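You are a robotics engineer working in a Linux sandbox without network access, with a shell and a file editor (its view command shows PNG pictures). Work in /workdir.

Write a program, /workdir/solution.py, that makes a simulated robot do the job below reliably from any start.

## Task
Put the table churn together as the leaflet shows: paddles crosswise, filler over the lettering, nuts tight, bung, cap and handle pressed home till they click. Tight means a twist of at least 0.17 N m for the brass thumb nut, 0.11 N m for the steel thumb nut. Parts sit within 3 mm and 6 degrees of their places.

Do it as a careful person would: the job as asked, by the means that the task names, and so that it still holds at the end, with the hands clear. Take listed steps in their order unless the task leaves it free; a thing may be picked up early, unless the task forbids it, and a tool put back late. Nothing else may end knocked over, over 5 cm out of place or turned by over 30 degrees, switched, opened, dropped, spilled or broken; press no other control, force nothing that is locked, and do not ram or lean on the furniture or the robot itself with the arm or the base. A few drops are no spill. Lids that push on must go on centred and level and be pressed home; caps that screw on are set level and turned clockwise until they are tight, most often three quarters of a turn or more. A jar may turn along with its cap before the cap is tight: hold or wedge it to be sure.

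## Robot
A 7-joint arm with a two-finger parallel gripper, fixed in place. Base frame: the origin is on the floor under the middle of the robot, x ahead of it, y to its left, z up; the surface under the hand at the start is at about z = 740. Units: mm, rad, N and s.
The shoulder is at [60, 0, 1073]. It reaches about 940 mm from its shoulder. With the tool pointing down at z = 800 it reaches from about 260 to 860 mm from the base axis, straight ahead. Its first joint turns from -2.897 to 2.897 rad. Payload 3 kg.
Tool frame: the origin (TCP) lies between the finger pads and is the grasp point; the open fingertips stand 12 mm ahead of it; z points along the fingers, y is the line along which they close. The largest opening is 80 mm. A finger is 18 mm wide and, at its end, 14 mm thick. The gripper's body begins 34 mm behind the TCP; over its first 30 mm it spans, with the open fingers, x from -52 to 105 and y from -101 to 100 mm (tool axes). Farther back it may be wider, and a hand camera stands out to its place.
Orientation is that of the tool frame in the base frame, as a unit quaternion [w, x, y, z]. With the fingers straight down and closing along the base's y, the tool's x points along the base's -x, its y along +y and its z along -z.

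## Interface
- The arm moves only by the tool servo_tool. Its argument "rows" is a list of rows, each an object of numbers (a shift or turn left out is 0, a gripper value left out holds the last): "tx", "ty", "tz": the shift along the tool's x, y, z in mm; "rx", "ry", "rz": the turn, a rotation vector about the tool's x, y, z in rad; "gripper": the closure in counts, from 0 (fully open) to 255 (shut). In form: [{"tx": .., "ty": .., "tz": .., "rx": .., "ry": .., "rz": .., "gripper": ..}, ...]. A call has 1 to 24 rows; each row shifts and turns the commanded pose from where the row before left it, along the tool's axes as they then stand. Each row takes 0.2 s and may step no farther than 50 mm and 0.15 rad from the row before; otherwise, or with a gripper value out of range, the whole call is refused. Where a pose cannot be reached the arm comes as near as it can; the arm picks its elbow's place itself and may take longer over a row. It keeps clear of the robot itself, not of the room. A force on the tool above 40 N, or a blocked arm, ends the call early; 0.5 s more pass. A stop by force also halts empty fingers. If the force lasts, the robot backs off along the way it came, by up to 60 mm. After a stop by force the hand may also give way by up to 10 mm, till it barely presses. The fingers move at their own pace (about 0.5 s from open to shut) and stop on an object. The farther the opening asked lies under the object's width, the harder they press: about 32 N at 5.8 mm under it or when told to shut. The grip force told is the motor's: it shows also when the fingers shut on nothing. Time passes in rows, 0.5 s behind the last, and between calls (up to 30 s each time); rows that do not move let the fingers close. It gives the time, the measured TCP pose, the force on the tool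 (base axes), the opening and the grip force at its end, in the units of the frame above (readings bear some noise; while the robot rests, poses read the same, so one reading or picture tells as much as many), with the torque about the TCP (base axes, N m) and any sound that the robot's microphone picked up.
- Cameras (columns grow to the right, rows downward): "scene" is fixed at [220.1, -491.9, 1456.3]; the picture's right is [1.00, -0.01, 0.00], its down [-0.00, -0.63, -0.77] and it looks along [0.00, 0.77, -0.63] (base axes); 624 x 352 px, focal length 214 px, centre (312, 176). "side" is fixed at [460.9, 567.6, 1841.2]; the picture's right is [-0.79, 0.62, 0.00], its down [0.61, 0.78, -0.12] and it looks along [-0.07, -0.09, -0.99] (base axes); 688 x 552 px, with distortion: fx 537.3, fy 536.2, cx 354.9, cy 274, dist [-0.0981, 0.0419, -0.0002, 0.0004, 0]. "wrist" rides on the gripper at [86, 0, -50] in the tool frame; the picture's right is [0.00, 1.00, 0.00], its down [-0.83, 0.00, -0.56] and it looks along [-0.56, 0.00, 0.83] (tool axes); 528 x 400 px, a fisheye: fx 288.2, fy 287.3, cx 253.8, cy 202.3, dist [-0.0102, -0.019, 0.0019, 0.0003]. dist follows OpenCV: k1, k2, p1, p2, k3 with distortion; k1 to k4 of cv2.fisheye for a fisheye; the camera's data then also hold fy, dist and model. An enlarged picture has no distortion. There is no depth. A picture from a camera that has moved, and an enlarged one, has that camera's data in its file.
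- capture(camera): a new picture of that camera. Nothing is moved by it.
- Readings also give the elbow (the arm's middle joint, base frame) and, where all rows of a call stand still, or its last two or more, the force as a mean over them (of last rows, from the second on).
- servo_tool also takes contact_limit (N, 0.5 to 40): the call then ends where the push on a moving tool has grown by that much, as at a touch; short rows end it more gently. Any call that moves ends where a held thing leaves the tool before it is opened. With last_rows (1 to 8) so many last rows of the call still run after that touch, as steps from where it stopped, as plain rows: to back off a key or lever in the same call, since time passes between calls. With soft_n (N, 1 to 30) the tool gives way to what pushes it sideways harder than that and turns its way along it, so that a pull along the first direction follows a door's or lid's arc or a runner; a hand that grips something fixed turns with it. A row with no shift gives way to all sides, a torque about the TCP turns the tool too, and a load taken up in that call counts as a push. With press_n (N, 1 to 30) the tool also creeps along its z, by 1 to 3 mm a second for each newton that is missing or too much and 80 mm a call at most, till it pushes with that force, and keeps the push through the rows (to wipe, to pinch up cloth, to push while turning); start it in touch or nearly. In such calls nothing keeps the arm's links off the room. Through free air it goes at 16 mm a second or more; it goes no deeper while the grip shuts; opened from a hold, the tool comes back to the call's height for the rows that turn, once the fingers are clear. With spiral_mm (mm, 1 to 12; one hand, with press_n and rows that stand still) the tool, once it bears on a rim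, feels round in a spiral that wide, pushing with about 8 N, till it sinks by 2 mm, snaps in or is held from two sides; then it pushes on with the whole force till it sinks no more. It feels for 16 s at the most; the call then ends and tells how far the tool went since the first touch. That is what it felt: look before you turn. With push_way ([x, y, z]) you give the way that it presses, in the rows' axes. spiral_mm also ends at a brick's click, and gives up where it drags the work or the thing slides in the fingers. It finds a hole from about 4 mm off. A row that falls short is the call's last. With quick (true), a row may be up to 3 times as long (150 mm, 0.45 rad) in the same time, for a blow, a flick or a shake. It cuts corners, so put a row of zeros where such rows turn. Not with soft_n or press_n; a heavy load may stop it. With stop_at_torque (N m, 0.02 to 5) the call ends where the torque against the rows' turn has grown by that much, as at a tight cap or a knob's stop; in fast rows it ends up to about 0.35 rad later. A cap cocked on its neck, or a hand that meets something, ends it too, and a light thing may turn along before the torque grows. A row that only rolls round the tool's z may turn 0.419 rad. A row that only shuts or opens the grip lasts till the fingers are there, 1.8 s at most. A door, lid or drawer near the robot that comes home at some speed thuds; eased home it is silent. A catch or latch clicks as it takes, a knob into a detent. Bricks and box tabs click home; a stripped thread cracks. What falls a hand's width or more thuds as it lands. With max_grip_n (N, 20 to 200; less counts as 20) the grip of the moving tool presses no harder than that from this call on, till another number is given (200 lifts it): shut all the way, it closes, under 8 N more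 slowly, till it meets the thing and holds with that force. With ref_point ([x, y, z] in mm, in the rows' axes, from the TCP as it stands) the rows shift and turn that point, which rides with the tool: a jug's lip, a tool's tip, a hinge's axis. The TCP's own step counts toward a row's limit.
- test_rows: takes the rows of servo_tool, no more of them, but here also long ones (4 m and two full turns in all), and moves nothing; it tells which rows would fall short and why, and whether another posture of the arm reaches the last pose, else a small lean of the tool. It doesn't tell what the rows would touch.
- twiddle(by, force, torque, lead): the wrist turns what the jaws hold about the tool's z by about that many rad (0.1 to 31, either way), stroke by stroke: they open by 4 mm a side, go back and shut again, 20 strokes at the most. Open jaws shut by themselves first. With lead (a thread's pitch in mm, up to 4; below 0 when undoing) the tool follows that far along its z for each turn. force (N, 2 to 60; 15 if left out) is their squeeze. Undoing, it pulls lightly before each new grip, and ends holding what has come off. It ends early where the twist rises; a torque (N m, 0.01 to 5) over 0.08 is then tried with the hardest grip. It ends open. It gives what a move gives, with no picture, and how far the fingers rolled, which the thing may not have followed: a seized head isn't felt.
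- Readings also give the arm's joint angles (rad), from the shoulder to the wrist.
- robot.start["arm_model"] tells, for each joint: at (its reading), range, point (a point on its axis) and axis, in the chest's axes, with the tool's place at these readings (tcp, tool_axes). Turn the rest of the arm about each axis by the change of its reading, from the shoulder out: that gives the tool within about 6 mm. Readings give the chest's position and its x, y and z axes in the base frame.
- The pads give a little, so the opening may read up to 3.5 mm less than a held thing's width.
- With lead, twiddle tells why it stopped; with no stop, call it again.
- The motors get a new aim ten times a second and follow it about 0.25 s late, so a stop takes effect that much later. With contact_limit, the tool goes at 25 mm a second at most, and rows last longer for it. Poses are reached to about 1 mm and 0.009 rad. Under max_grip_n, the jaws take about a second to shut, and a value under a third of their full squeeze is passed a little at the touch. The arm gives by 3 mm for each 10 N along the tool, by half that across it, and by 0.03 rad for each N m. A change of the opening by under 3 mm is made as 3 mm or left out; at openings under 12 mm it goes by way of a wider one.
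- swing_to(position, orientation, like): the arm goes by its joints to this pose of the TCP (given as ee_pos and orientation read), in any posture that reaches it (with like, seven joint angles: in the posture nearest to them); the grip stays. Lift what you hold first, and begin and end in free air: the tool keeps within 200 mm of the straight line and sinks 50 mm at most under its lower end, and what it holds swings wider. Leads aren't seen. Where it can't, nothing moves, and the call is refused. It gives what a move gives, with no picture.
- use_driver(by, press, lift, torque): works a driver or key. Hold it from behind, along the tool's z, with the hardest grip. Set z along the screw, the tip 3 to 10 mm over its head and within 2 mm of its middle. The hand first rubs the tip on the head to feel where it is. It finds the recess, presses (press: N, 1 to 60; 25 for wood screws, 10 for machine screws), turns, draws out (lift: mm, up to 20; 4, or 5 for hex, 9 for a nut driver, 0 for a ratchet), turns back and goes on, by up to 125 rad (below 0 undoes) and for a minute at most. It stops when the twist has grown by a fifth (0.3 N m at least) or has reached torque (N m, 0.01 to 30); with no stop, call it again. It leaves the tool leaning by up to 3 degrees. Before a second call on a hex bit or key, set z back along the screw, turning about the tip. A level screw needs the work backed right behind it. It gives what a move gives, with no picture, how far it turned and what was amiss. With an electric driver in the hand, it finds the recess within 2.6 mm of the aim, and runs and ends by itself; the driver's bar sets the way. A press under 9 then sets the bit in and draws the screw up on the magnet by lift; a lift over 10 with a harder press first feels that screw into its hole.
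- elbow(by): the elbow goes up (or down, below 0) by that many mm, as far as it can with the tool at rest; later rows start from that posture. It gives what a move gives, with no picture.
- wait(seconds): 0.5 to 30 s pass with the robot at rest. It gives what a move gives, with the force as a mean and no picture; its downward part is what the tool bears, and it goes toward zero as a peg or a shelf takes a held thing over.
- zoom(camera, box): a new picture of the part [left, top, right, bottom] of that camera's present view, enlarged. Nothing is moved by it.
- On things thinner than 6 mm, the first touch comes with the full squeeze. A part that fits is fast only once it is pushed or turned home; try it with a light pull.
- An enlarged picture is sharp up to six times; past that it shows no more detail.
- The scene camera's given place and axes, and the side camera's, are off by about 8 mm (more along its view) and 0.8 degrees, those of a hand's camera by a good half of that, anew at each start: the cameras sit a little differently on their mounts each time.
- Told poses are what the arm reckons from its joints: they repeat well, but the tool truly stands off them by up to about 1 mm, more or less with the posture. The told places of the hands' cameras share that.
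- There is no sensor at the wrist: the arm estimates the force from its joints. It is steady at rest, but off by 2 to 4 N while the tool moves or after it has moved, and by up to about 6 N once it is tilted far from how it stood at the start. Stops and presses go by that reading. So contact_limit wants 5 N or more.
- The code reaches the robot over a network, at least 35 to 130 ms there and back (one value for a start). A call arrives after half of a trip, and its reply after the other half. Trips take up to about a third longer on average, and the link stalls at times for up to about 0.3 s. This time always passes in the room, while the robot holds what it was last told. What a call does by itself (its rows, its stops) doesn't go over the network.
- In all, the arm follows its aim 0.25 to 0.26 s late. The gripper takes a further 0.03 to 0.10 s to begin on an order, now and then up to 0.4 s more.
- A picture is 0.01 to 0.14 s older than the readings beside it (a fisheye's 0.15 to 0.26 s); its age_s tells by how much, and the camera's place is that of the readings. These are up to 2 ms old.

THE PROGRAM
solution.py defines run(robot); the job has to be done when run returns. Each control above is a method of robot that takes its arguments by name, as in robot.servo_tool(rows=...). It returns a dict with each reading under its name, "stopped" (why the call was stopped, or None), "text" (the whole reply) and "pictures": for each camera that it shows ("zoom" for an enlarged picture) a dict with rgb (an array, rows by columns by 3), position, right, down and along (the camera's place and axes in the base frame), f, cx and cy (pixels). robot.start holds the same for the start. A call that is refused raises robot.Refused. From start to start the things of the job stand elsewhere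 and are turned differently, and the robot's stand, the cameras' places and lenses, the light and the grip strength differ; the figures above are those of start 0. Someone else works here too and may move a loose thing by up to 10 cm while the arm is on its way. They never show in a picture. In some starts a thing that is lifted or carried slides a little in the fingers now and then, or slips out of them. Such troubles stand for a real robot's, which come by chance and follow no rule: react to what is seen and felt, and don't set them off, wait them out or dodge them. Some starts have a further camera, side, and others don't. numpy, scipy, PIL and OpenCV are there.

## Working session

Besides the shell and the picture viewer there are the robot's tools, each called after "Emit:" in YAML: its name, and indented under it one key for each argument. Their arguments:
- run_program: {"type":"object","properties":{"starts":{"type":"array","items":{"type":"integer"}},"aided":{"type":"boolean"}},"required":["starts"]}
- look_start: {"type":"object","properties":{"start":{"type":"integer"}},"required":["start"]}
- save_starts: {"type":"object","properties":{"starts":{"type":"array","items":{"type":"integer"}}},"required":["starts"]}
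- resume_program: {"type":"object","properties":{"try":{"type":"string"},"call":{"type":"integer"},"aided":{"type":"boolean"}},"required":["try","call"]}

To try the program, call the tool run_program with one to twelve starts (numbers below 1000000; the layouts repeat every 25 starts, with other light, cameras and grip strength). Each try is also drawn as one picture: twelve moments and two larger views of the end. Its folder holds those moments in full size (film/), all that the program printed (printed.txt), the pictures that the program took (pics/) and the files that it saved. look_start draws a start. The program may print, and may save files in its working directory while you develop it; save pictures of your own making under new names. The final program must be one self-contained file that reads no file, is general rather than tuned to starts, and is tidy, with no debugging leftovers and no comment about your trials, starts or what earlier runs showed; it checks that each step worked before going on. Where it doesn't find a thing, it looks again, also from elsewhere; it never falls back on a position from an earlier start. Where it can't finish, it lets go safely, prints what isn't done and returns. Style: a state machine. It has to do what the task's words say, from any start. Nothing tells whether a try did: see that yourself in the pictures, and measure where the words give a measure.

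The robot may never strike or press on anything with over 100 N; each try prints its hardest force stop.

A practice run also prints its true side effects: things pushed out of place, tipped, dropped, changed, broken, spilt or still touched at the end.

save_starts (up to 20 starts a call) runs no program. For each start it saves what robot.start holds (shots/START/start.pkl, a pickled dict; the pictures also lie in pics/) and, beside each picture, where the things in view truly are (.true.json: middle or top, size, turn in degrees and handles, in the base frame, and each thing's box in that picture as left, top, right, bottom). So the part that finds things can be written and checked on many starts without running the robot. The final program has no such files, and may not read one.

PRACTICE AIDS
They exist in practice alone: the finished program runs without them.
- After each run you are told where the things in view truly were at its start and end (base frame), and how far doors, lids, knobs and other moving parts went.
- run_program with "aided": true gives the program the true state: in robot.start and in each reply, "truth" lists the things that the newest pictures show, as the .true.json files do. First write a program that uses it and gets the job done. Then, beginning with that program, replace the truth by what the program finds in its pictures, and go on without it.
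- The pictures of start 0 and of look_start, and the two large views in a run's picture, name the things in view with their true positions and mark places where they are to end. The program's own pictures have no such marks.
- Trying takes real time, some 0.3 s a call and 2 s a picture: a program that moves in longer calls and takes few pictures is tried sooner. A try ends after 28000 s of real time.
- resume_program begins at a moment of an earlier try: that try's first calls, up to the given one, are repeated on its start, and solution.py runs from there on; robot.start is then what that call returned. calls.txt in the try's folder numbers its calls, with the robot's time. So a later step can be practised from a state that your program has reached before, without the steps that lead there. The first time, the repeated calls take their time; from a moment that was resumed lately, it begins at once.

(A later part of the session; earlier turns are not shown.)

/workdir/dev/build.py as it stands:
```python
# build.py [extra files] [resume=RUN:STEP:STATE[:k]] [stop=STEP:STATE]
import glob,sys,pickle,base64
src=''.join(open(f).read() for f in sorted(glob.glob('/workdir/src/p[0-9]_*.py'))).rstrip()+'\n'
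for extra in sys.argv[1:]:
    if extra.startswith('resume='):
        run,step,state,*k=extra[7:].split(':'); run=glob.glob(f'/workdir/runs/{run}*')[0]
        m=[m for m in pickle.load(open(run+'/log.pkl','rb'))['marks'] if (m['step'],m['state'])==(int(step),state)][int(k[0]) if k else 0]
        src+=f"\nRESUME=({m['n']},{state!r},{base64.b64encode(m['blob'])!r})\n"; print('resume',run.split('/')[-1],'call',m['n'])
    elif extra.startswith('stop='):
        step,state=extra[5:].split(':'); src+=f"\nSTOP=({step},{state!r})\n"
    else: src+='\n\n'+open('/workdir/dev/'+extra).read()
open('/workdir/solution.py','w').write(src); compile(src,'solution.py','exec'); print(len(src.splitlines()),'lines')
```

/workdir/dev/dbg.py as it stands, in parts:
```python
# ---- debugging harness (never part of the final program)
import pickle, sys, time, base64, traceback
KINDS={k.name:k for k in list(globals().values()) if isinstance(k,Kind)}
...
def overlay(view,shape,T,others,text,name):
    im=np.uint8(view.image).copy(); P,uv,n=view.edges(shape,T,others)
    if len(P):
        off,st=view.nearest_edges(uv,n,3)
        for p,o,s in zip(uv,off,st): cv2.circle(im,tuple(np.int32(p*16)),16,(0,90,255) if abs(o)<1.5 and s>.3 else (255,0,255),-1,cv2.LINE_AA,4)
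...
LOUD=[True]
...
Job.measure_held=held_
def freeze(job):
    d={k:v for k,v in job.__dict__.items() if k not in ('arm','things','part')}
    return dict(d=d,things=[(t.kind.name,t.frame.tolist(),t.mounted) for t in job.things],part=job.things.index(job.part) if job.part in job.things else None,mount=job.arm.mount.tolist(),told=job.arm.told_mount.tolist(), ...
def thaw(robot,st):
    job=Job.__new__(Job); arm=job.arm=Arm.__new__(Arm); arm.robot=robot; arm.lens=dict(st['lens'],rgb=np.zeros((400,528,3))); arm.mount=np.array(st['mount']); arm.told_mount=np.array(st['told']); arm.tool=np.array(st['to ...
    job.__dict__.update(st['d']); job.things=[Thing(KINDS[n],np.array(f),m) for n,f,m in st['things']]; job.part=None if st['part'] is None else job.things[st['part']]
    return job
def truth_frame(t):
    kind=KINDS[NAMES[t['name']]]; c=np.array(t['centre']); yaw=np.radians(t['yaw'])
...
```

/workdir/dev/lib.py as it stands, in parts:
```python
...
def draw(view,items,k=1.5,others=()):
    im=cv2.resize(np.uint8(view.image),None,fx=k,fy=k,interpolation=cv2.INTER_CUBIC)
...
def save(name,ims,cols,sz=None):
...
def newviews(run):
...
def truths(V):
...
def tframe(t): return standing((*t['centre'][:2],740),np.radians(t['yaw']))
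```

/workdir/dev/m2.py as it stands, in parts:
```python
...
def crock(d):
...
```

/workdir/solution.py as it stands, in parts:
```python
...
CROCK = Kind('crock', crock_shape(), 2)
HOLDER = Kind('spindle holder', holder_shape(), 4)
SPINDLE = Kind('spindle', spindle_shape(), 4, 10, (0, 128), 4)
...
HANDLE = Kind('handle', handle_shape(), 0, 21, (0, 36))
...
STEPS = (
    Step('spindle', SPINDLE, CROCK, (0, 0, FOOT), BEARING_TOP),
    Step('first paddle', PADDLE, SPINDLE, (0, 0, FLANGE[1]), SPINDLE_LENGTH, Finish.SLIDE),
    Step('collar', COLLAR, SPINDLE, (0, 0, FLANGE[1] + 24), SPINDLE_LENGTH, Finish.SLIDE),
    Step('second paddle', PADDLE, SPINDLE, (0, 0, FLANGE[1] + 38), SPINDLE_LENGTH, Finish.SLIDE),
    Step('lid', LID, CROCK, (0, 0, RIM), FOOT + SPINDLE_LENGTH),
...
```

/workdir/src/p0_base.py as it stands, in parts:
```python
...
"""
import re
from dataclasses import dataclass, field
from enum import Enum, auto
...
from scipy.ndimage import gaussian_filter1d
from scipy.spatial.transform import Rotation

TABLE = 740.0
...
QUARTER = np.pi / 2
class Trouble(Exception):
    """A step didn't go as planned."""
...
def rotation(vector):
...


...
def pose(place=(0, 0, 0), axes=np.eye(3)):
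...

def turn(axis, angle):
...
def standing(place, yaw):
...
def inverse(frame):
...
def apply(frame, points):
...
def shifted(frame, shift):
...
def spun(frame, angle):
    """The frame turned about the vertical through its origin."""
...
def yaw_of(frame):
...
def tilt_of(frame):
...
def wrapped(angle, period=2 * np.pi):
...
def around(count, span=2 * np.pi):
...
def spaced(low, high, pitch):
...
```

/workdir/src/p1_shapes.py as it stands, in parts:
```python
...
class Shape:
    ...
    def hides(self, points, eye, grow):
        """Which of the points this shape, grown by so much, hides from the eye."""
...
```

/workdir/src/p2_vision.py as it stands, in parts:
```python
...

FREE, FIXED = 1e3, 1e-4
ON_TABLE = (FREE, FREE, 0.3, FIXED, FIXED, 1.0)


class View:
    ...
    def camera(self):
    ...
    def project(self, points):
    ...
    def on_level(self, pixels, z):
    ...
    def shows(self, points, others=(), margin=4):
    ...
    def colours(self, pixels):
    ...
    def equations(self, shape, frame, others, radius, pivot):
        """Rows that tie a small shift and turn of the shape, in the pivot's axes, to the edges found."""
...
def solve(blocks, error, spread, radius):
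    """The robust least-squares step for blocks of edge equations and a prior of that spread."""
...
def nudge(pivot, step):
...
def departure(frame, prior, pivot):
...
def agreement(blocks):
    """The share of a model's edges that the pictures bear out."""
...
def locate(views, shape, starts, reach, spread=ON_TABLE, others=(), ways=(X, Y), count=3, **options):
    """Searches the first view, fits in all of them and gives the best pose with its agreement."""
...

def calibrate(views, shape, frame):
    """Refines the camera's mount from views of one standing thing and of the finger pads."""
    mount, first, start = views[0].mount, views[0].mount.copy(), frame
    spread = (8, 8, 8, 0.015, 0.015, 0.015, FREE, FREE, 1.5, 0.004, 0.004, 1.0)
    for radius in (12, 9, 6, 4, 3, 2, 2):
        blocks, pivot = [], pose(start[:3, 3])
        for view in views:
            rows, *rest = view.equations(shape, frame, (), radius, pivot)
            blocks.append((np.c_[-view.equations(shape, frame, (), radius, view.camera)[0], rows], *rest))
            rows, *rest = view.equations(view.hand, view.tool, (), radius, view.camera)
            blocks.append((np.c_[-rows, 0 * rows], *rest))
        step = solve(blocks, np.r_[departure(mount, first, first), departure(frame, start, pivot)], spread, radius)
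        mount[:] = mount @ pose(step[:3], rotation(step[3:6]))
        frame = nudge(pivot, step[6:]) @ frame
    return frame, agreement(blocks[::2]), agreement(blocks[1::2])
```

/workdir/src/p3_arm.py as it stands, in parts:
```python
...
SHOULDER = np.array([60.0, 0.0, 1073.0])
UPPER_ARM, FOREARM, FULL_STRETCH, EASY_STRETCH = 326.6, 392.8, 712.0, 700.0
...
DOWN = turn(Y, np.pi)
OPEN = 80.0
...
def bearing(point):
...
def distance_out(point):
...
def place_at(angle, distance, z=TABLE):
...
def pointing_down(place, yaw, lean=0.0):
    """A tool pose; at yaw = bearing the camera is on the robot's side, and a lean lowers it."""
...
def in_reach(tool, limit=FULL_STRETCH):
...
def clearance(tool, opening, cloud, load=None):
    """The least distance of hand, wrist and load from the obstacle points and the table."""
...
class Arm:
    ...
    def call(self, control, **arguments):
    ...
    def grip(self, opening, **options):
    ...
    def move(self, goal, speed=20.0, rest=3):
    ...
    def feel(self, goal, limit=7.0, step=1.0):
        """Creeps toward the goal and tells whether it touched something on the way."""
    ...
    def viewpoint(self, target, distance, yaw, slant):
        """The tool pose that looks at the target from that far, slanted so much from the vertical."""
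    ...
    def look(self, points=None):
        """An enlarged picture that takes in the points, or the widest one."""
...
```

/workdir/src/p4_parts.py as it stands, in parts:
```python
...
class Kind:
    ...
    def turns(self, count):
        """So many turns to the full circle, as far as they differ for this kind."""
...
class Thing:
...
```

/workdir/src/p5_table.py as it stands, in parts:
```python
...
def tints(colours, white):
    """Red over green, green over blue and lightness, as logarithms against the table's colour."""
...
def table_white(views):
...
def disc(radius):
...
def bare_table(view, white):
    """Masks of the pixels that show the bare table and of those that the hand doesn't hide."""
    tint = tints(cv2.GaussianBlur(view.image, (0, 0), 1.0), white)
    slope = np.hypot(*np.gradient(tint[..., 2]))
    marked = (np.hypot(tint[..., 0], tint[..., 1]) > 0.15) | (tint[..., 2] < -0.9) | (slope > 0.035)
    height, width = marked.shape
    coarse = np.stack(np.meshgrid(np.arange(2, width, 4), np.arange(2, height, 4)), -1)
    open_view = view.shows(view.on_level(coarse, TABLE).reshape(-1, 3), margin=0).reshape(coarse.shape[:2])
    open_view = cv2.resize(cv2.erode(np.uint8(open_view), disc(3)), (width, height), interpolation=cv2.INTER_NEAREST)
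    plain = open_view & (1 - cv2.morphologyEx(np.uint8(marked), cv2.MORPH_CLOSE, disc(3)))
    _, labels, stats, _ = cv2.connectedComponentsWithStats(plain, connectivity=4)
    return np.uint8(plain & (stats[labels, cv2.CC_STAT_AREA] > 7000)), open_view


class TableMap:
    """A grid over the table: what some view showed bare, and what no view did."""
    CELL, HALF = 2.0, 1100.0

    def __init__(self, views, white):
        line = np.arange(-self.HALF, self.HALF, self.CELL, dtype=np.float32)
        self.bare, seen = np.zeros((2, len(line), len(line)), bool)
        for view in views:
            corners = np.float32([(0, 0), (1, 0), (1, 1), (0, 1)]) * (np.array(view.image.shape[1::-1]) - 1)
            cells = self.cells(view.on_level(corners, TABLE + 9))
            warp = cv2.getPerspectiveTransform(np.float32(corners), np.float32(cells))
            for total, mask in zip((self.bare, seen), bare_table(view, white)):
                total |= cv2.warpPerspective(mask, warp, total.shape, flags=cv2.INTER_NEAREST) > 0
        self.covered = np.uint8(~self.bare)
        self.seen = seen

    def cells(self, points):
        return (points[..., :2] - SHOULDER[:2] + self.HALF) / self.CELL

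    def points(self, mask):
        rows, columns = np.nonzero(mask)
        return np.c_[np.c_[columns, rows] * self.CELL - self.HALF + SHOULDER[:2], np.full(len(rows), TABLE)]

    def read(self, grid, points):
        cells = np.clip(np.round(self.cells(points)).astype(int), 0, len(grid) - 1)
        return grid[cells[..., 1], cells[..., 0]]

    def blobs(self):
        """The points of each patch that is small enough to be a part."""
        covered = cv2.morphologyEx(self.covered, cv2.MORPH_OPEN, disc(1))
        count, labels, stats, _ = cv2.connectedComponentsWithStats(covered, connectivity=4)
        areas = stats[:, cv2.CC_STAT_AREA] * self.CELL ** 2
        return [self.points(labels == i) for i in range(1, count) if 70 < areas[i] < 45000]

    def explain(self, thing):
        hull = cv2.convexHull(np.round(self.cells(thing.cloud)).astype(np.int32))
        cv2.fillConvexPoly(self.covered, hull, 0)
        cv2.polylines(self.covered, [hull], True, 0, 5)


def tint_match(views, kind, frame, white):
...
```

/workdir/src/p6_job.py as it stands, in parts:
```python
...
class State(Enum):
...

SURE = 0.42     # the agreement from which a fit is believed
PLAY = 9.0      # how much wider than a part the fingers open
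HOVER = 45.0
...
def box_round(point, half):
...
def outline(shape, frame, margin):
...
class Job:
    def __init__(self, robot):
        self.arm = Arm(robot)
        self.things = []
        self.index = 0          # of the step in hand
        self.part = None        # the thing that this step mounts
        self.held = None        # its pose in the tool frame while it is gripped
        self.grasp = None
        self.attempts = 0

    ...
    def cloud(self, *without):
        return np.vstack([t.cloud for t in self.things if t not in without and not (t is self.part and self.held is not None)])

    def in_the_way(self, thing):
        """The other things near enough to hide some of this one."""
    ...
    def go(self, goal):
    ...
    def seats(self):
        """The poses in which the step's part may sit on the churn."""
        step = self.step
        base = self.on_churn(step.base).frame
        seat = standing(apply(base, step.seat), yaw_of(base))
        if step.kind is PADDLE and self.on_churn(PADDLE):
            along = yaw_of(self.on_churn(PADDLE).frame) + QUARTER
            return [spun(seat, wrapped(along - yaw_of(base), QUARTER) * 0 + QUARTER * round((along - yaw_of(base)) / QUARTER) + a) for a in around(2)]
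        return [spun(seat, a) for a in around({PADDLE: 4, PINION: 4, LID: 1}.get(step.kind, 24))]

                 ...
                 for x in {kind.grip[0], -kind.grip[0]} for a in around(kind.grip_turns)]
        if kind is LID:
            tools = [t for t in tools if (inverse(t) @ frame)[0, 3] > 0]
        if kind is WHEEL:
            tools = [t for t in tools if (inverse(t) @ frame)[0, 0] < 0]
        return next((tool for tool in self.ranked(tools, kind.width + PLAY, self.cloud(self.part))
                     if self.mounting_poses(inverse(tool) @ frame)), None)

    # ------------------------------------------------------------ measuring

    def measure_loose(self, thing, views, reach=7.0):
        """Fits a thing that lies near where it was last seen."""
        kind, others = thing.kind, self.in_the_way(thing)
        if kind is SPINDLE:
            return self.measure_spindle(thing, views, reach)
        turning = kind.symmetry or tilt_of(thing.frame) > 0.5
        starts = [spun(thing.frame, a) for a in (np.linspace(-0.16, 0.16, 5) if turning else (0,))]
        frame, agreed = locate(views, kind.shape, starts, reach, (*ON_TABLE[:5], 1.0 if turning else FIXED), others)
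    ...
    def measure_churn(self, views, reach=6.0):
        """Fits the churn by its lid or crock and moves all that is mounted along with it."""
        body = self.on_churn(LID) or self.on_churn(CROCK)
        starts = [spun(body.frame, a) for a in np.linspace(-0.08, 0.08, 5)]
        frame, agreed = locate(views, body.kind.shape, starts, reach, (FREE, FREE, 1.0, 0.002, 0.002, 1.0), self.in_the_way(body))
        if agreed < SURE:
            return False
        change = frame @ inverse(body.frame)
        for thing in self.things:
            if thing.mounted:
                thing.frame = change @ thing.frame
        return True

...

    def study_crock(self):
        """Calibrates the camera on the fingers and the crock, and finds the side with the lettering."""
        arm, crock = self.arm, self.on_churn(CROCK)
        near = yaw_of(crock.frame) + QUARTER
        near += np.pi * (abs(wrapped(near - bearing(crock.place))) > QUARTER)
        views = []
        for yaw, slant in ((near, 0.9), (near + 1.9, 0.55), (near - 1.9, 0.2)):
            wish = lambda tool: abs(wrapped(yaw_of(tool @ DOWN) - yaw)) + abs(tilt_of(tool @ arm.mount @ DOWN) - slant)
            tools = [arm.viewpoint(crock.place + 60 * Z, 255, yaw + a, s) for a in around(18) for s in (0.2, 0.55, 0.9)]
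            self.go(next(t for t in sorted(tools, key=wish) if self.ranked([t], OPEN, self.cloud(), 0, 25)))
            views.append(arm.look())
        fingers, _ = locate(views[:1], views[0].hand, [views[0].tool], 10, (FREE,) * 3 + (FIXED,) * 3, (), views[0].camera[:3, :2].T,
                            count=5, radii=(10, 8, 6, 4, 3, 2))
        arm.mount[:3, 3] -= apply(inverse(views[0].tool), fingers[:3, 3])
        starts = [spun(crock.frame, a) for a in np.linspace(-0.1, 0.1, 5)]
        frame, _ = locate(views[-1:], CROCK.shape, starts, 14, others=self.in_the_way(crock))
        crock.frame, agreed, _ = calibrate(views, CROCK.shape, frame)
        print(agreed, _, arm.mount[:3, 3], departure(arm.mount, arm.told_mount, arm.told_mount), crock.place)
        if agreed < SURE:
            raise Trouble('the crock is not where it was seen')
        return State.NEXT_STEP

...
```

View /workdir/pics/m.png

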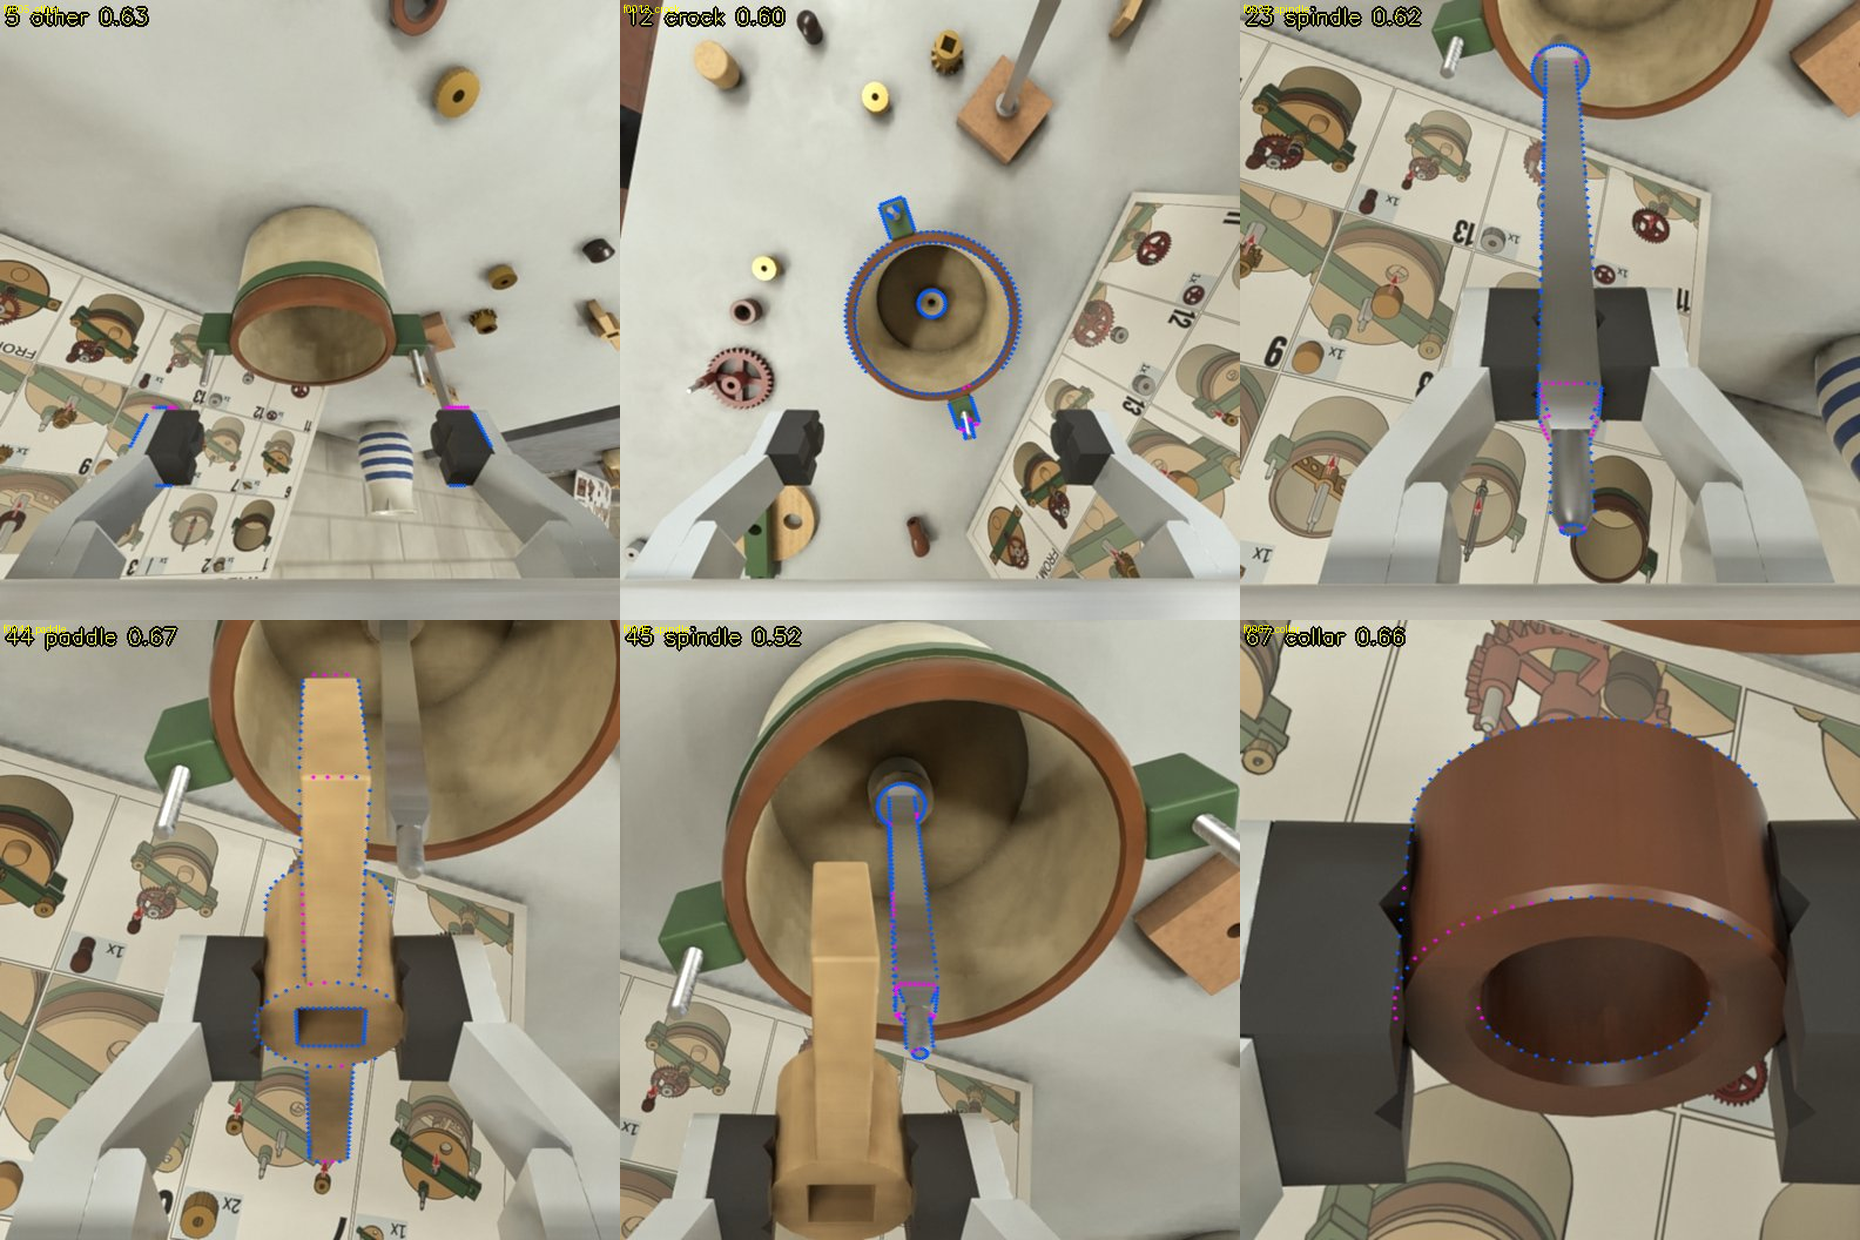

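```bash
cd /workdir/dev; cat > lay.py <<'E'
import pickle, json, glob, numpy as np
def layout(s):
    st=pickle.load(open(f'/workdir/shots/{s}/start.pkl','rb')); th={}
    for f in glob.glob(f'/workdir/shots/{s}/pics/*.true.json'):
        for t in json.load(open(f))['things']: th[(t['name'],tuple(t['centre']))]=t
    return st,list(th.values())
NAMES={'churn crock':'crock','churn spindle':'spindle','churn paddle':'paddle','paddle collar':'collar','churn lid':'lid','churn pinion':'pinion','crank wheel':'wheel','brass thumb nut':'brass nut','spindle cap':'cap','steel thumb nut':'steel nut','crank handle':'handle','filler bung':'bung','spindle holder':'spindle holder'}
if __name__=='__main__':
  for s in range(25):
    st,T=layout(s); p=st['ee_pos']; b0=np.degrees(np.arctan2(p[1],p[0]-60))
    P=np.array([t['centre'] for t in T if t['name'] in NAMES]); B=np.degrees(np.arctan2(P[:,1],P[:,0]-60))
    o=[(t['name'][:12],round(np.hypot(t['centre'][0]-60,t['centre'][1])),round(t['size'][2]),round(np.linalg.norm(P[:,:2]-t['centre'][:2],axis=1).min())) for t in T if t['name'] not in NAMES]
    print(s,len(P),'start',round(b0),round(np.hypot(p[0]-60,p[1])),round(p[2]),'parts',round(B.min()),round(B.max()),o)
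E
python3 lay.py
```

```text
0 14 start 48 443 1080 parts 5 80 []
1 14 start -6 413 1016 parts 12 77 []
2 14 start 98 449 1044 parts 18 76 []
3 14 start 9 382 1066 parts 2 78 []
4 14 start 6 410 1084 parts 8 86 []
5 14 start 8 411 1072 parts -6 70 []
6 14 start 98 434 1094 parts 13 89 []
7 14 start 90 501 1109 parts 3 93 []
8 14 start 47 388 1119 parts 7 77 []
9 14 start 61 363 1018 parts 1 76 []
10 14 start 30 463 1064 parts 0 66 []
11 14 start 13 401 1051 parts 7 78 []
12 14 start 23 429 1092 parts 5 83 []
13 14 start 22 354 1116 parts 19 84 []
14 15 start 64 436 1044 parts 10 69 []
15 14 start 27 406 1077 parts 7 80 []
16 15 start 64 531 1100 parts 5 83 []
17 14 start 65 384 1074 parts 0 74 []
18 15 start 72 517 1025 parts 3 73 []
19 14 start 5 347 1114 parts -2 70 []
20 14 start -48 461 1013 parts -45 31 []
21 14 start 100 417 1042 parts 12 70 []
22 14 start 34 435 1099 parts -1 67 []
23 14 start 22 429 1026 parts -1 83 []
24 14 start 92 488 1055 parts 8 85 []
```

```bash
cd /workdir/dev; cat > t5.py <<'E'
from lib import *
ims=[]
for run in ('009_start0','009_start8'):
    V=newviews(run); S=V[:10]
    print(S[0].image.shape,S[0].focal,S[0].centre,[v.focal for v in V])
    c=np.percentile([v.image for v in S],75,axis=0)
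    ims+= [np.uint8(c)[380:620,100:540], np.uint8(np.max([v.image for v in S],0))[380:620,100:540]]
save('../pics/m.png',[cv2.resize(i,None,fx=2,fy=2,interpolation=cv2.INTER_CUBIC) for i in ims],2)
E
python3 t5.py
```

```text
(528, 528, 3) 263.0 [263.3 263.3] [263.0, 263.0, 263.0, 263.0, 263.0, 263.0, 263.0, 263.0, 263.0, 263.0, 590.7, 560.0, 649.1]
(528, 528, 3) 263.0 [263.3 263.3] [263.0, 263.0, 263.0, 263.0, 263.0, 263.0, 263.0, 263.0, 263.0, 263.0, 523.1, 593.1, 524.3]
```

View /workdir/pics/m.png

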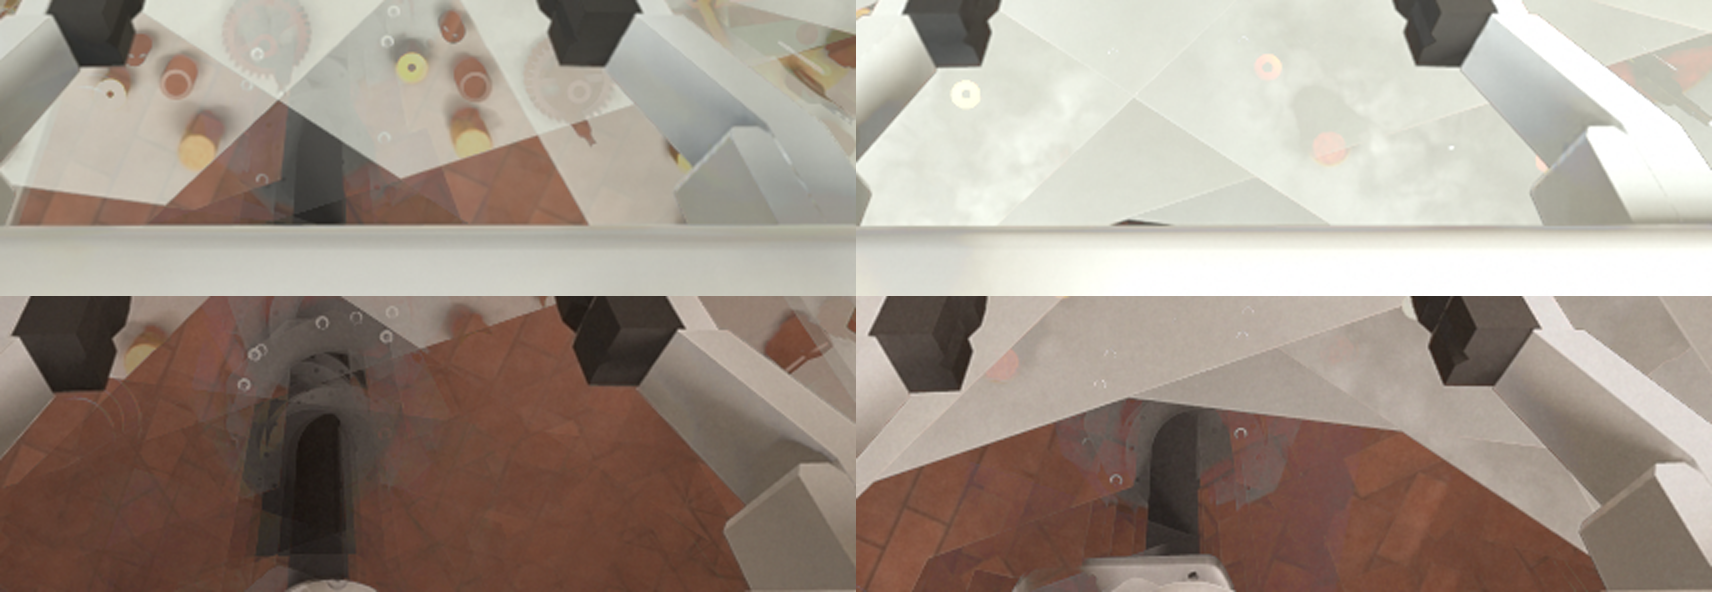

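```bash
cd /workdir; python3 - <<'E'
import re
p='src/p2_vision.py'; s=open(p).read()
a=s.index('def calibrate(')
s=s[:a]+'''def pad_view(views):
    """From pictures of one framing: the dark finger pads alone, with all that is lighter wiped out."""
    view = copy.copy(views[0])
    lightest = np.max([v.image for v in views], 0).mean(2, keepdims=True)
    view.image, view._maps = np.minimum(lightest, 0.75 * np.median(lightest)).repeat(3, 2), {}
    return view


def calibrate_on_pads(view):
    """Shifts the camera's mount till the finger pads show where they are."""
    starts = [shifted(view.tool, depth * view.camera[:3, 2]) for depth in spaced(-14, 14, 2)]
    hand, agreed = locate([view], view.hand, starts, 12, (FREE,) * 3 + (FIXED,) * 3, (), view.camera[:3, :2].T, 6, radii=(3, 2, 2))
    if agreed > SURE:
        view.mount[:3, 3] -= apply(inverse(view.tool), hand[:3, 3])
    return agreed > SURE


def calibrate(views, pads, shape, frame):
    """Refines the camera's mount from views of one standing thing and of the finger pads."""
    mount, first, start = pads.mount, pads.mount.copy(), frame
    spread = (4, 4, 4, 0.015, 0.015, 0.015, FREE, FREE, 1.0, 0.002, 0.002, 1.0)
    for radius in (12, 9, 6, 4, 3, 2, 2):
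        blocks, pivot = [], pose(start[:3, 3])
        for view in views:
            rows, *rest = view.equations(shape, frame, (), radius, pivot)
            blocks.append((np.c_[-view.equations(shape, frame, (), radius, view.camera)[0], rows], *rest))
        rows, *rest = pads.equations(pads.hand, pads.tool, (), min(radius, 4), pads.camera)
        blocks += [(np.c_[-rows, 0 * rows], *rest)] * 3
        step = solve(blocks, np.r_[departure(mount, first, first), departure(frame, start, pivot)], spread, radius)
        mount[:] = mount @ pose(step[:3], rotation(step[3:6]))
        frame = nudge(pivot, step[6:]) @ frame
    return frame, agreement(blocks[:len(views)])


'''
s=s.replace("FREE, FIXED = 1e3, 1e-4\n","FREE, FIXED = 1e3, 1e-4\nSURE = 0.42     # the agreement from which a fit is believed\n")
open(p,'w').write(s)
p='src/p0_base.py'; s=open(p).read(); s=s.replace("import re\n","import copy\nimport re\n"); open(p,'w').write(s)
p='src/p6_job.py'; s=open(p).read(); s=s.replace("SURE = 0.42     # the agreement from which a fit is believed\n",""); open(p,'w').write(s)
E
cd dev; cat > t5.py <<'E'
from lib import *
ims=[]
for run in ('009_start0','009_start8'):
    V=newviews(run); S=V[:10]; told=S[0].mount.copy()
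    P=pad_view(S); print(calibrate_on_pads(P),P.mount[:3,3])
    c=[t for t in truths(V) if t['name']=='churn crock'][0]; F=tframe(c)
    starts = [spun(F, a) for a in np.linspace(-0.1, 0.1, 5)]
    fr,_=locate(V[-1:],CROCK.shape,starts,14)
    fr,ag=calibrate(V[10:],P,CROCK.shape,fr); print(ag,P.mount[:3,3],departure(P.mount,told,told).round(4),fr[:3,3],c['centre'])
    ims.append(draw(P,[(P.hand,P.tool)],4)[1300:1850,400:1750])
save('../pics/m.png',ims,1)
E
python3 t5.py
```

```text
True [ 92.05764373  -2.91465607 -54.50100328]
0.6443009355436868 [ 92.20732276  -3.07451931 -54.16053144] [-2.3906e+00 -2.3178e+00 -7.0408e+00 -3.3000e-03  1.7000e-03  3.0000e-04] [514.49757183 509.04953286 739.60389435] [515.0, 509.0, 804.0]
True [ 85.23057982  -3.24981634 -47.23952446]
0.6042237186538687 [ 85.28896699  -4.47347515 -46.95487327] [-5.2212e+00 -1.2567e+00  2.4053e+00 -2.7000e-03  1.3800e-02  2.8000e-03] [550.88341062 569.48609836 740.16243999] [551.0, 570.0, 804.0]
```

View /workdir/pics/m.png

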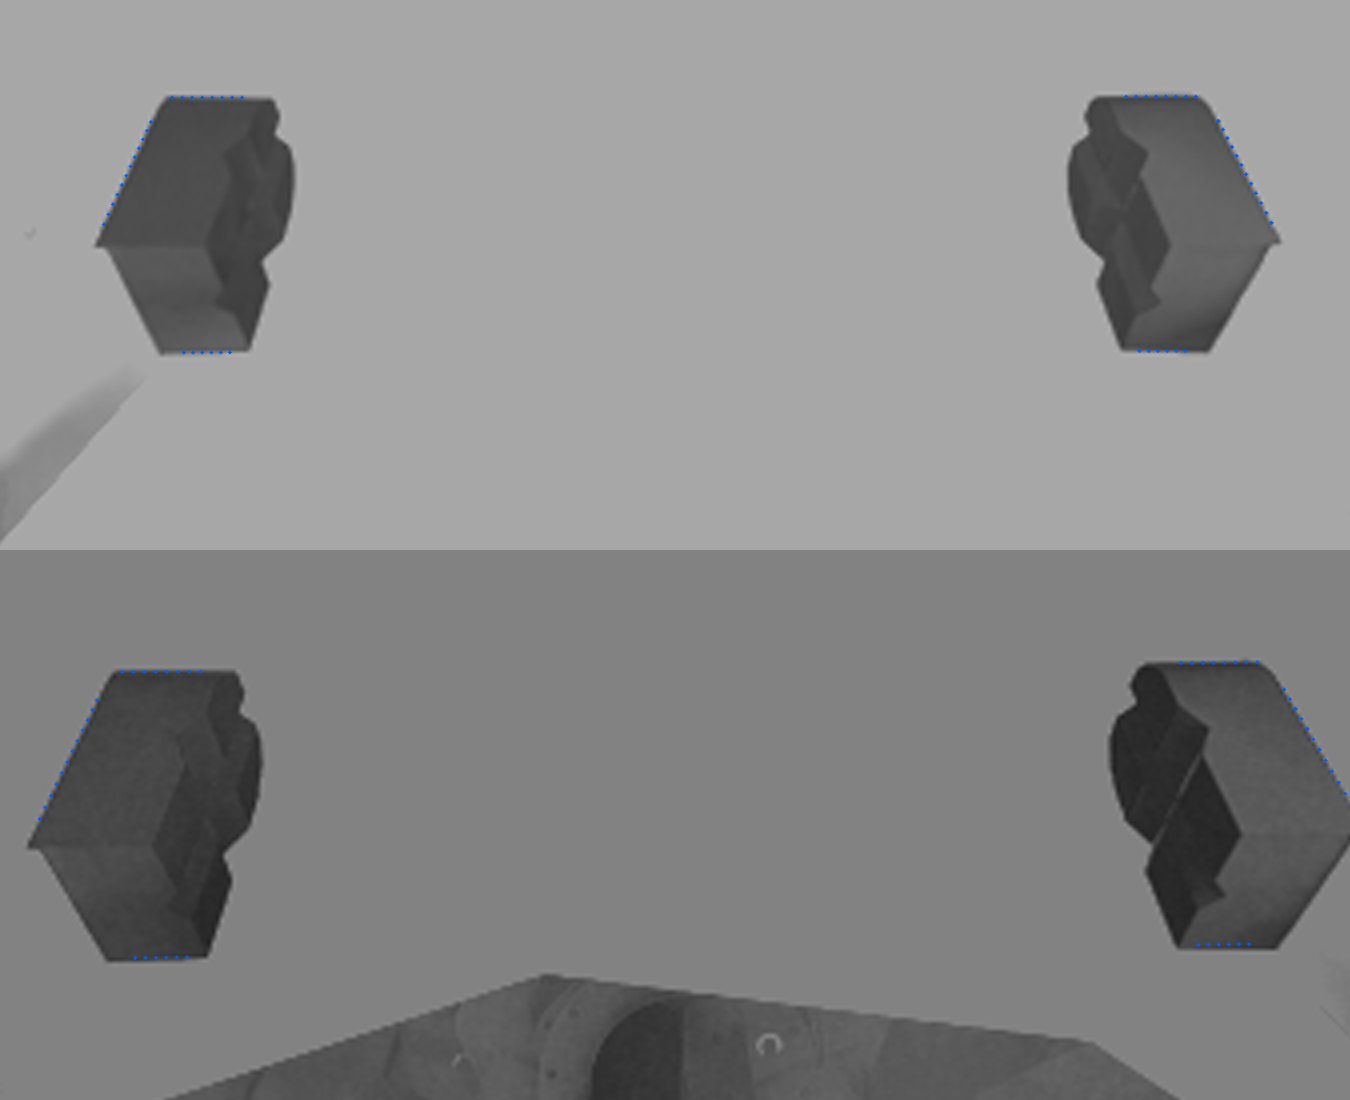

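```bash
cd /workdir; python3 - <<'E'
p='src/p5_table.py'; s=open(p).read()
a=s.index('class TableMap:')
s=s[:a]+'''class TableMap:
    """A grid over the table: what no view showed bare is covered, till a known thing explains it."""
    CELL, HALF = 2.0, 1100.0

    def __init__(self, views, white):
        bare = np.zeros((int(2 * self.HALF / self.CELL),) * 2, np.uint8)
        for view in views:
            corners = np.float32([(0, 0), (1, 0), (1, 1), (0, 1)]) * np.float32(view.image.shape[1::-1])
            warp = cv2.getPerspectiveTransform(corners, np.float32(self.cells(view.on_level(corners, TABLE + 9))))
            bare |= cv2.warpPerspective(bare_table(view, white), warp, bare.shape, flags=cv2.INTER_NEAREST)
        _, labels = cv2.connectedComponents(bare, connectivity=4)
        self.covered = np.uint8(labels != np.bincount(labels[bare > 0], minlength=2).argmax())

    def cells(self, points):
        return (points[..., :2] - SHOULDER[:2] + self.HALF) / self.CELL

    def cover(self, points, grid=None):
        """Whether the table is covered at each of the points."""
        cells = np.clip(np.round(self.cells(points)).astype(int), 0, len(self.covered) - 1)
        return (self.covered if grid is None else grid)[cells[..., 1], cells[..., 0]] > 0

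    def patches(self):
        """The points of each covered patch in reach that is small enough to be a part, largest first."""
        covered = cv2.morphologyEx(self.covered, cv2.MORPH_OPEN, disc(1))
        _, labels, stats, _ = cv2.connectedComponentsWithStats(covered, connectivity=4)
        areas, patches = stats[:, cv2.CC_STAT_AREA] * self.CELL ** 2, []
        for label in np.argsort(-areas):
            if 70 < areas[label] < 45000:
                flat = np.argwhere(labels == label)[:, ::-1] * self.CELL - self.HALF + SHOULDER[:2]
                patches.append(np.c_[flat, np.full(len(flat), TABLE)])
        return [patch for patch in patches if 250 < distance_out(patch.mean(0)) < 960]

    def explain(self, thing):
        hull = cv2.convexHull(np.round(self.cells(thing.cloud)).astype(np.int32))
        cv2.fillConvexPoly(self.covered, hull, 0)
        cv2.polylines(self.covered, [hull], True, 0, 7)

    def scenery(self):
        """Points over whatever else stands on the table, taken to rise steeply from its front edge."""
        distances = spaced(300, 1080, 7)
        points = np.array([place_at(a, distances[:, None]) for a in spaced(-np.pi, np.pi, 0.018)])
        covered = self.cover(points, cv2.morphologyEx(self.covered, cv2.MORPH_OPEN, disc(5)))
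        depth = distances - np.maximum.accumulate(np.where(covered, -np.inf, distances), axis=1)
        top = points[covered & (depth < 280)] + np.minimum(30 + 1.4 * depth[covered & (depth < 280)], 270)[:, None] * Z
        return np.vstack([top, *[points[covered & (depth < 10)] + z * Z for z in (5, 22)]])


def tint_match(view, kind, frame, white):
    """From 0 to 1: how well the colour at that pose suits the kind."""
    points = apply(frame, kind.shape.patch)
    points = points[view.shows(points)]
    if len(points) < 6:
        return 0.0
    tint = tints(np.median(view.colours(view.project(points)[None])[0], 0), white)
    return np.exp(-0.5 * np.linalg.norm((tint - kind.tint) / (0.25, 0.3, 0.9)) ** 2)


def resting_poses(kind, place, fallen=False):
    """How a part of that kind stands on the table as it is laid out; the handle lies."""
    if kind is HANDLE:
        return [standing(place, a) @ pose((-21, 0, 7.4)) @ turn(Y, 1.46) for a in around(36)]
    return [standing(place, a) for a in kind.turns(max(24, round(kind.shape.high[0])))]


def recognise(view, kind, patch, white, others):
    """The best pose of that kind within the patch, and how well edges and colour bear it out."""
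    reach = 7 + np.sqrt(max(len(patch) * TableMap.CELL ** 2 - 1.5 * kind.area, 0.003 * kind.area))
    starts = resting_poses(kind, patch.mean(0))
    spread = (FREE, FREE, 1.0, FIXED, FIXED, 1.0 if len(starts) > 1 else FIXED)
    frame, agreed = locate([view], kind.shape, starts, reach, spread, others)
    return frame, agreed * (0.6 + 0.4 * tint_match(view, kind, frame, white))


'''
s=s.replace('''    """Masks of the pixels that show the bare table and of those that the hand doesn't hide."""''','''    """The mask of the pixels that show the bare table."""''').replace("> 7000)), open_view","> 7000))")
open(p,'w').write(s)

p='src/p0_base.py'; s=open(p).read(); s=s.replace("from scipy.spatial.transform","from scipy.optimize import linear_sum_assignment\nfrom scipy.spatial.transform"); open(p,'w').write(s)

p='src/p6_job.py'; s=open(p).read()
s=s.replace('''        self.things = []
''','''        self.things = []
        self.scenery = np.zeros((0, 3))
        self.table = self.white = self.pads = None
''')
s=s.replace("return np.vstack([t.cloud for t in self.things if t not in without and not (t is self.part and self.held is not None)])",
"without = (*without, None if self.held is None else self.part)\n        return np.vstack([self.scenery, *[t.cloud for t in self.things if t not in without]])")
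s=s.replace('''    # ------------------------------------------------------------ measuring
''','''    def look_at(self, points, distance, yaw, slant, others=()):
        """A picture of the points from the free place nearest to that yaw and slant."""
        arm, cloud, centre = self.arm, self.cloud(), (points.min(0) + points.max(0)) / 2
        wishes = sorted(((abs(wrapped(a)) + 2 * abs(s - slant), yaw + a, s) for a in around(24) for s in (0.1, 0.35, 0.6, 0.9)))
        for _, *angles in wishes:
            tool = arm.viewpoint(centre, distance, *angles)
            eye = (tool @ arm.mount)[:3, 3]
            if (in_reach(tool, EASY_STRETCH) and clearance(tool, arm.opening, cloud) > 20 and not any(
                    shape.hides(apply(inverse(frame), centre[None]), apply(inverse(frame), eye), 8)[0] for shape, frame in others)):
                self.go(tool)
                return arm.look(points)
        raise Trouble('there is no place to look from')

    # ------------------------------------------------------------ taking stock

    def sweep(self, shift):
        """Wide pictures from straight above: a near ring all round, then a far ring over the table."""
        arm, views = self.arm, []

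        def ring(distance, angles):
            for angle in sorted(angles, reverse=bool(bearing(arm.tool[:3, 3]) > np.mean(angles))):
                self.go(arm.viewpoint(place_at(angle, distance), 400, angle + np.pi, 0.05))
                views.append(arm.look())

        arm.grip(OPEN)
        ring(480, np.linspace(-1.05, 1.75, 5) + shift)
        self.white = table_white(views)
        table = TableMap(views, self.white)
        ring(750, [a for a in spaced(-1.4, 2.2, 0.4) + shift if table.cover(box_round(place_at(a, 620), 50)).mean() < 0.6])
        return views

    def missing(self):
        kinds = [CROCK, HOLDER] + [step.kind for step in STEPS[1:]]
        for thing in self.things:
            if thing.kind in kinds:
                kinds.remove(thing.kind)
        return kinds

    def identify(self, patches):
        """Looks closely at each patch and shares the missing kinds out among them."""
        kinds, known = self.missing(), [(t.kind.shape, t.frame) for t in self.things]
        frames, scores = {}, np.zeros((len(patches), len(kinds)))
        for row, patch in enumerate(patches):
            area, centre = len(patch) * TableMap.CELL ** 2, patch.mean(0)
            size = 12 + np.abs(patch - centre).max()
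            points = box_round(centre + 0.4 * size * Z, np.array([1, 1, 0.5]) * size)
            view = self.look_at(points, 400, bearing(centre) + np.pi, 0.35, known)
            for column, kind in enumerate(kinds):
                if kind in kinds[:column]:
                    frames[row, column], scores[row, column] = frames.get((row, column - 1)), scores[row, column - 1]
                elif 0.55 * kind.area - 200 < area < 4 * kind.area + 1500:
                    frames[row, column], scores[row, column] = recognise(view, kind, patch, self.white, known)
        for row, column in zip(*linear_sum_assignment(scores ** 2, maximize=True)):
            if scores[row, column] > 0.3:
                self.things.append(Thing(kinds[column], frames[row, column], kinds[column] is CROCK))
                self.table.explain(self.things[-1])

    # ------------------------------------------------------------ measuring
''')
s=s.replace('''    def study_crock(self):''','''    def survey(self):
        views = self.sweep(0)
        self.pads = pad_view(views)
        calibrate_on_pads(self.pads)
        self.table = TableMap(views, self.white)
        patches = self.table.patches()
        for large in (True, False):
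            self.identify(sorted([p for p in patches if (len(p) > 1000) == large], key=lambda p: bearing(p[0]), reverse=large))
        self.scenery = self.table.scenery()
        if self.missing():
            raise Trouble(f'not found: {", ".join(kind.name for kind in self.missing())}')
        holder = next(t for t in self.things if t.kind is HOLDER)
        self.things.append(Thing(SPINDLE, shifted(holder.frame, 4.3 * Z)))
        return State.STUDY_CROCK

    def study_crock(self):''')
a=s.index("        views = []\n        for yaw, slant in ((near"); b=s.index("        if agreed < SURE:\n            raise Trouble('the crock is not")
s=s[:a]+'''        points = outline(CROCK.shape, crock.frame, 8)
        views = [self.look_at(points, 255, near + a, slant) for a, slant in ((0, 0.9), (1.9, 0.6), (-1.9, 0.1))]
        starts = [spun(crock.frame, a) for a in np.linspace(-0.1, 0.1, 5)]
        frame, _ = locate(views[-1:], CROCK.shape, starts, 14, others=self.in_the_way(crock))
        crock.frame, agreed = calibrate(views, self.pads, CROCK.shape, frame)
        print(agreed, arm.mount[:3, 3], departure(arm.mount, arm.told_mount, arm.told_mount), crock.place)
'''+s[b:]
s=s.replace("wrapped(along - yaw_of(base), QUARTER) * 0 + ","")
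open(p,'w').write(s)

p='dev/dbg.py'; s=open(p).read()
s=s.replace("d={k:v for k,v in job.__dict__.items() if k not in ('arm','things','part')}",
"d={k:v for k,v in job.__dict__.items() if k not in ('arm','things','part','pads','table','scenery')}\n    d['tablez']=None if job.table is None else zlib.compress(job.table.covered.tobytes())")
s=s.replace("import pickle, sys,","import zlib, pickle, sys,")
s=s.replace("    return job\ndef truth_frame","""    job.pads=None; job.table=None; job.scenery=np.zeros((0,3))
    if job.__dict__.pop('tablez'):
        job.table=TableMap.__new__(TableMap); job.table.covered=np.frombuffer(zlib.decompress(st['d']['tablez']),np.uint8).reshape(1100,1100).copy(); job.scenery=job.table.scenery()
    return job
def truth_frame""")
s=s.replace("def freeze(job):","""_rec=recognise
def recognise(view,kind,patch,white,others,*a):
    LOUD[0]=False; t=time.process_time(); T,s=_rec(view,kind,patch,white,others,*a); LOUD[0]=True
    P=apply(T,kind.shape.patch); tint=tints(np.median(view.colours(view.project(P)[None])[0],0),white)
    REC.setdefault(view.n,[view,len(patch)*4,patch.mean(0),[]])[3].append((s,kind,T,tint,time.process_time()-t)); return T,s
REC={}
_ident=Job.identify
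def ident_(self,*a):
    REC.clear(); _ident(self,*a)
    for n,(v,A,c,L) in REC.items():
        L.sort(key=lambda x:-x[0]); tr=[t for t in v.truth if t['name'] in NAMES]; tr=min(tr,key=lambda t:np.linalg.norm(c[:2]-t['centre'][:2])) if tr else None
        print(f'   patch#{n} A={A} {c[:2].round()}',tr and (tr['name'],round(np.linalg.norm(c[:2]-tr['centre'][:2]))),L[0][3].round(2),' '.join(f'{k.name}={s:.2f}' for s,k,*_ in L[:3]),f'{sum(x[4] for x in L):.1f}s')
        overlay(v,L[0][1].shape,L[0][2],(),f'{n} {L[0][1].name} {L[0][0]:.2f}',f'p{n:04d}.jpg')
    cv2.imwrite(f'map{SPY.n:04d}.png',255-255*self.table.covered[::-1])
Job.identify=ident_
def freeze(job):""")
open(p,'w').write(s)
E
cd dev; cat > x2.py <<'E'
def lean_test(self):
    arm=self.arm; cloud=self.cloud()
    arm.grip(20)
    for twist,lean in ((np.pi,-0.8),(np.pi,-1.0),(np.pi,-1.15),(0,0.6),(0,0.75)):
        best=None
        for a in np.arange(-0.3,1.7,0.1):
            for r in (560,620,680):
                t=pointing_down(place_at(a,r,TABLE+90),a+twist,lean)
                foot=np.vstack([box_round(place_at(a,r-d),np.array([40,110,0])) for d in (0,60)])
                if in_reach(t) and not self.table.cover(np.array([place_at(a,r-d) for d in (0,50,100)])).any():
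                    low=shifted(t,-75*Z); loc=apply(inverse(low),cloud)
                    d=np.linalg.norm((cloud-place_at(a,r-50))[:,:2],axis=1).min()
                    if best is None or d>best[0]: best=(d,t)
        if best is None: print('none',twist,lean); continue
        d,t=best; self.go(t); hit=arm.feel(shifted(t,-85*Z),6,1.5); arm.call('wait',seconds=0.5)
        print('LEAN',twist,lean,round(d),hit,arm.tool[2,3]-TABLE,tilt_of(arm.tool@DOWN),arm.reply['wrist_force'],arm.reply['moment'],arm.reply['joint angles'])
        arm.look(); SPY.capture(camera='scene'); arm.move(shifted(arm.tool,80*Z))
    return State.END
Job.next_step=lean_test
E
python3 build.py dbg.py x2.py
```

```text
1497 lines
```

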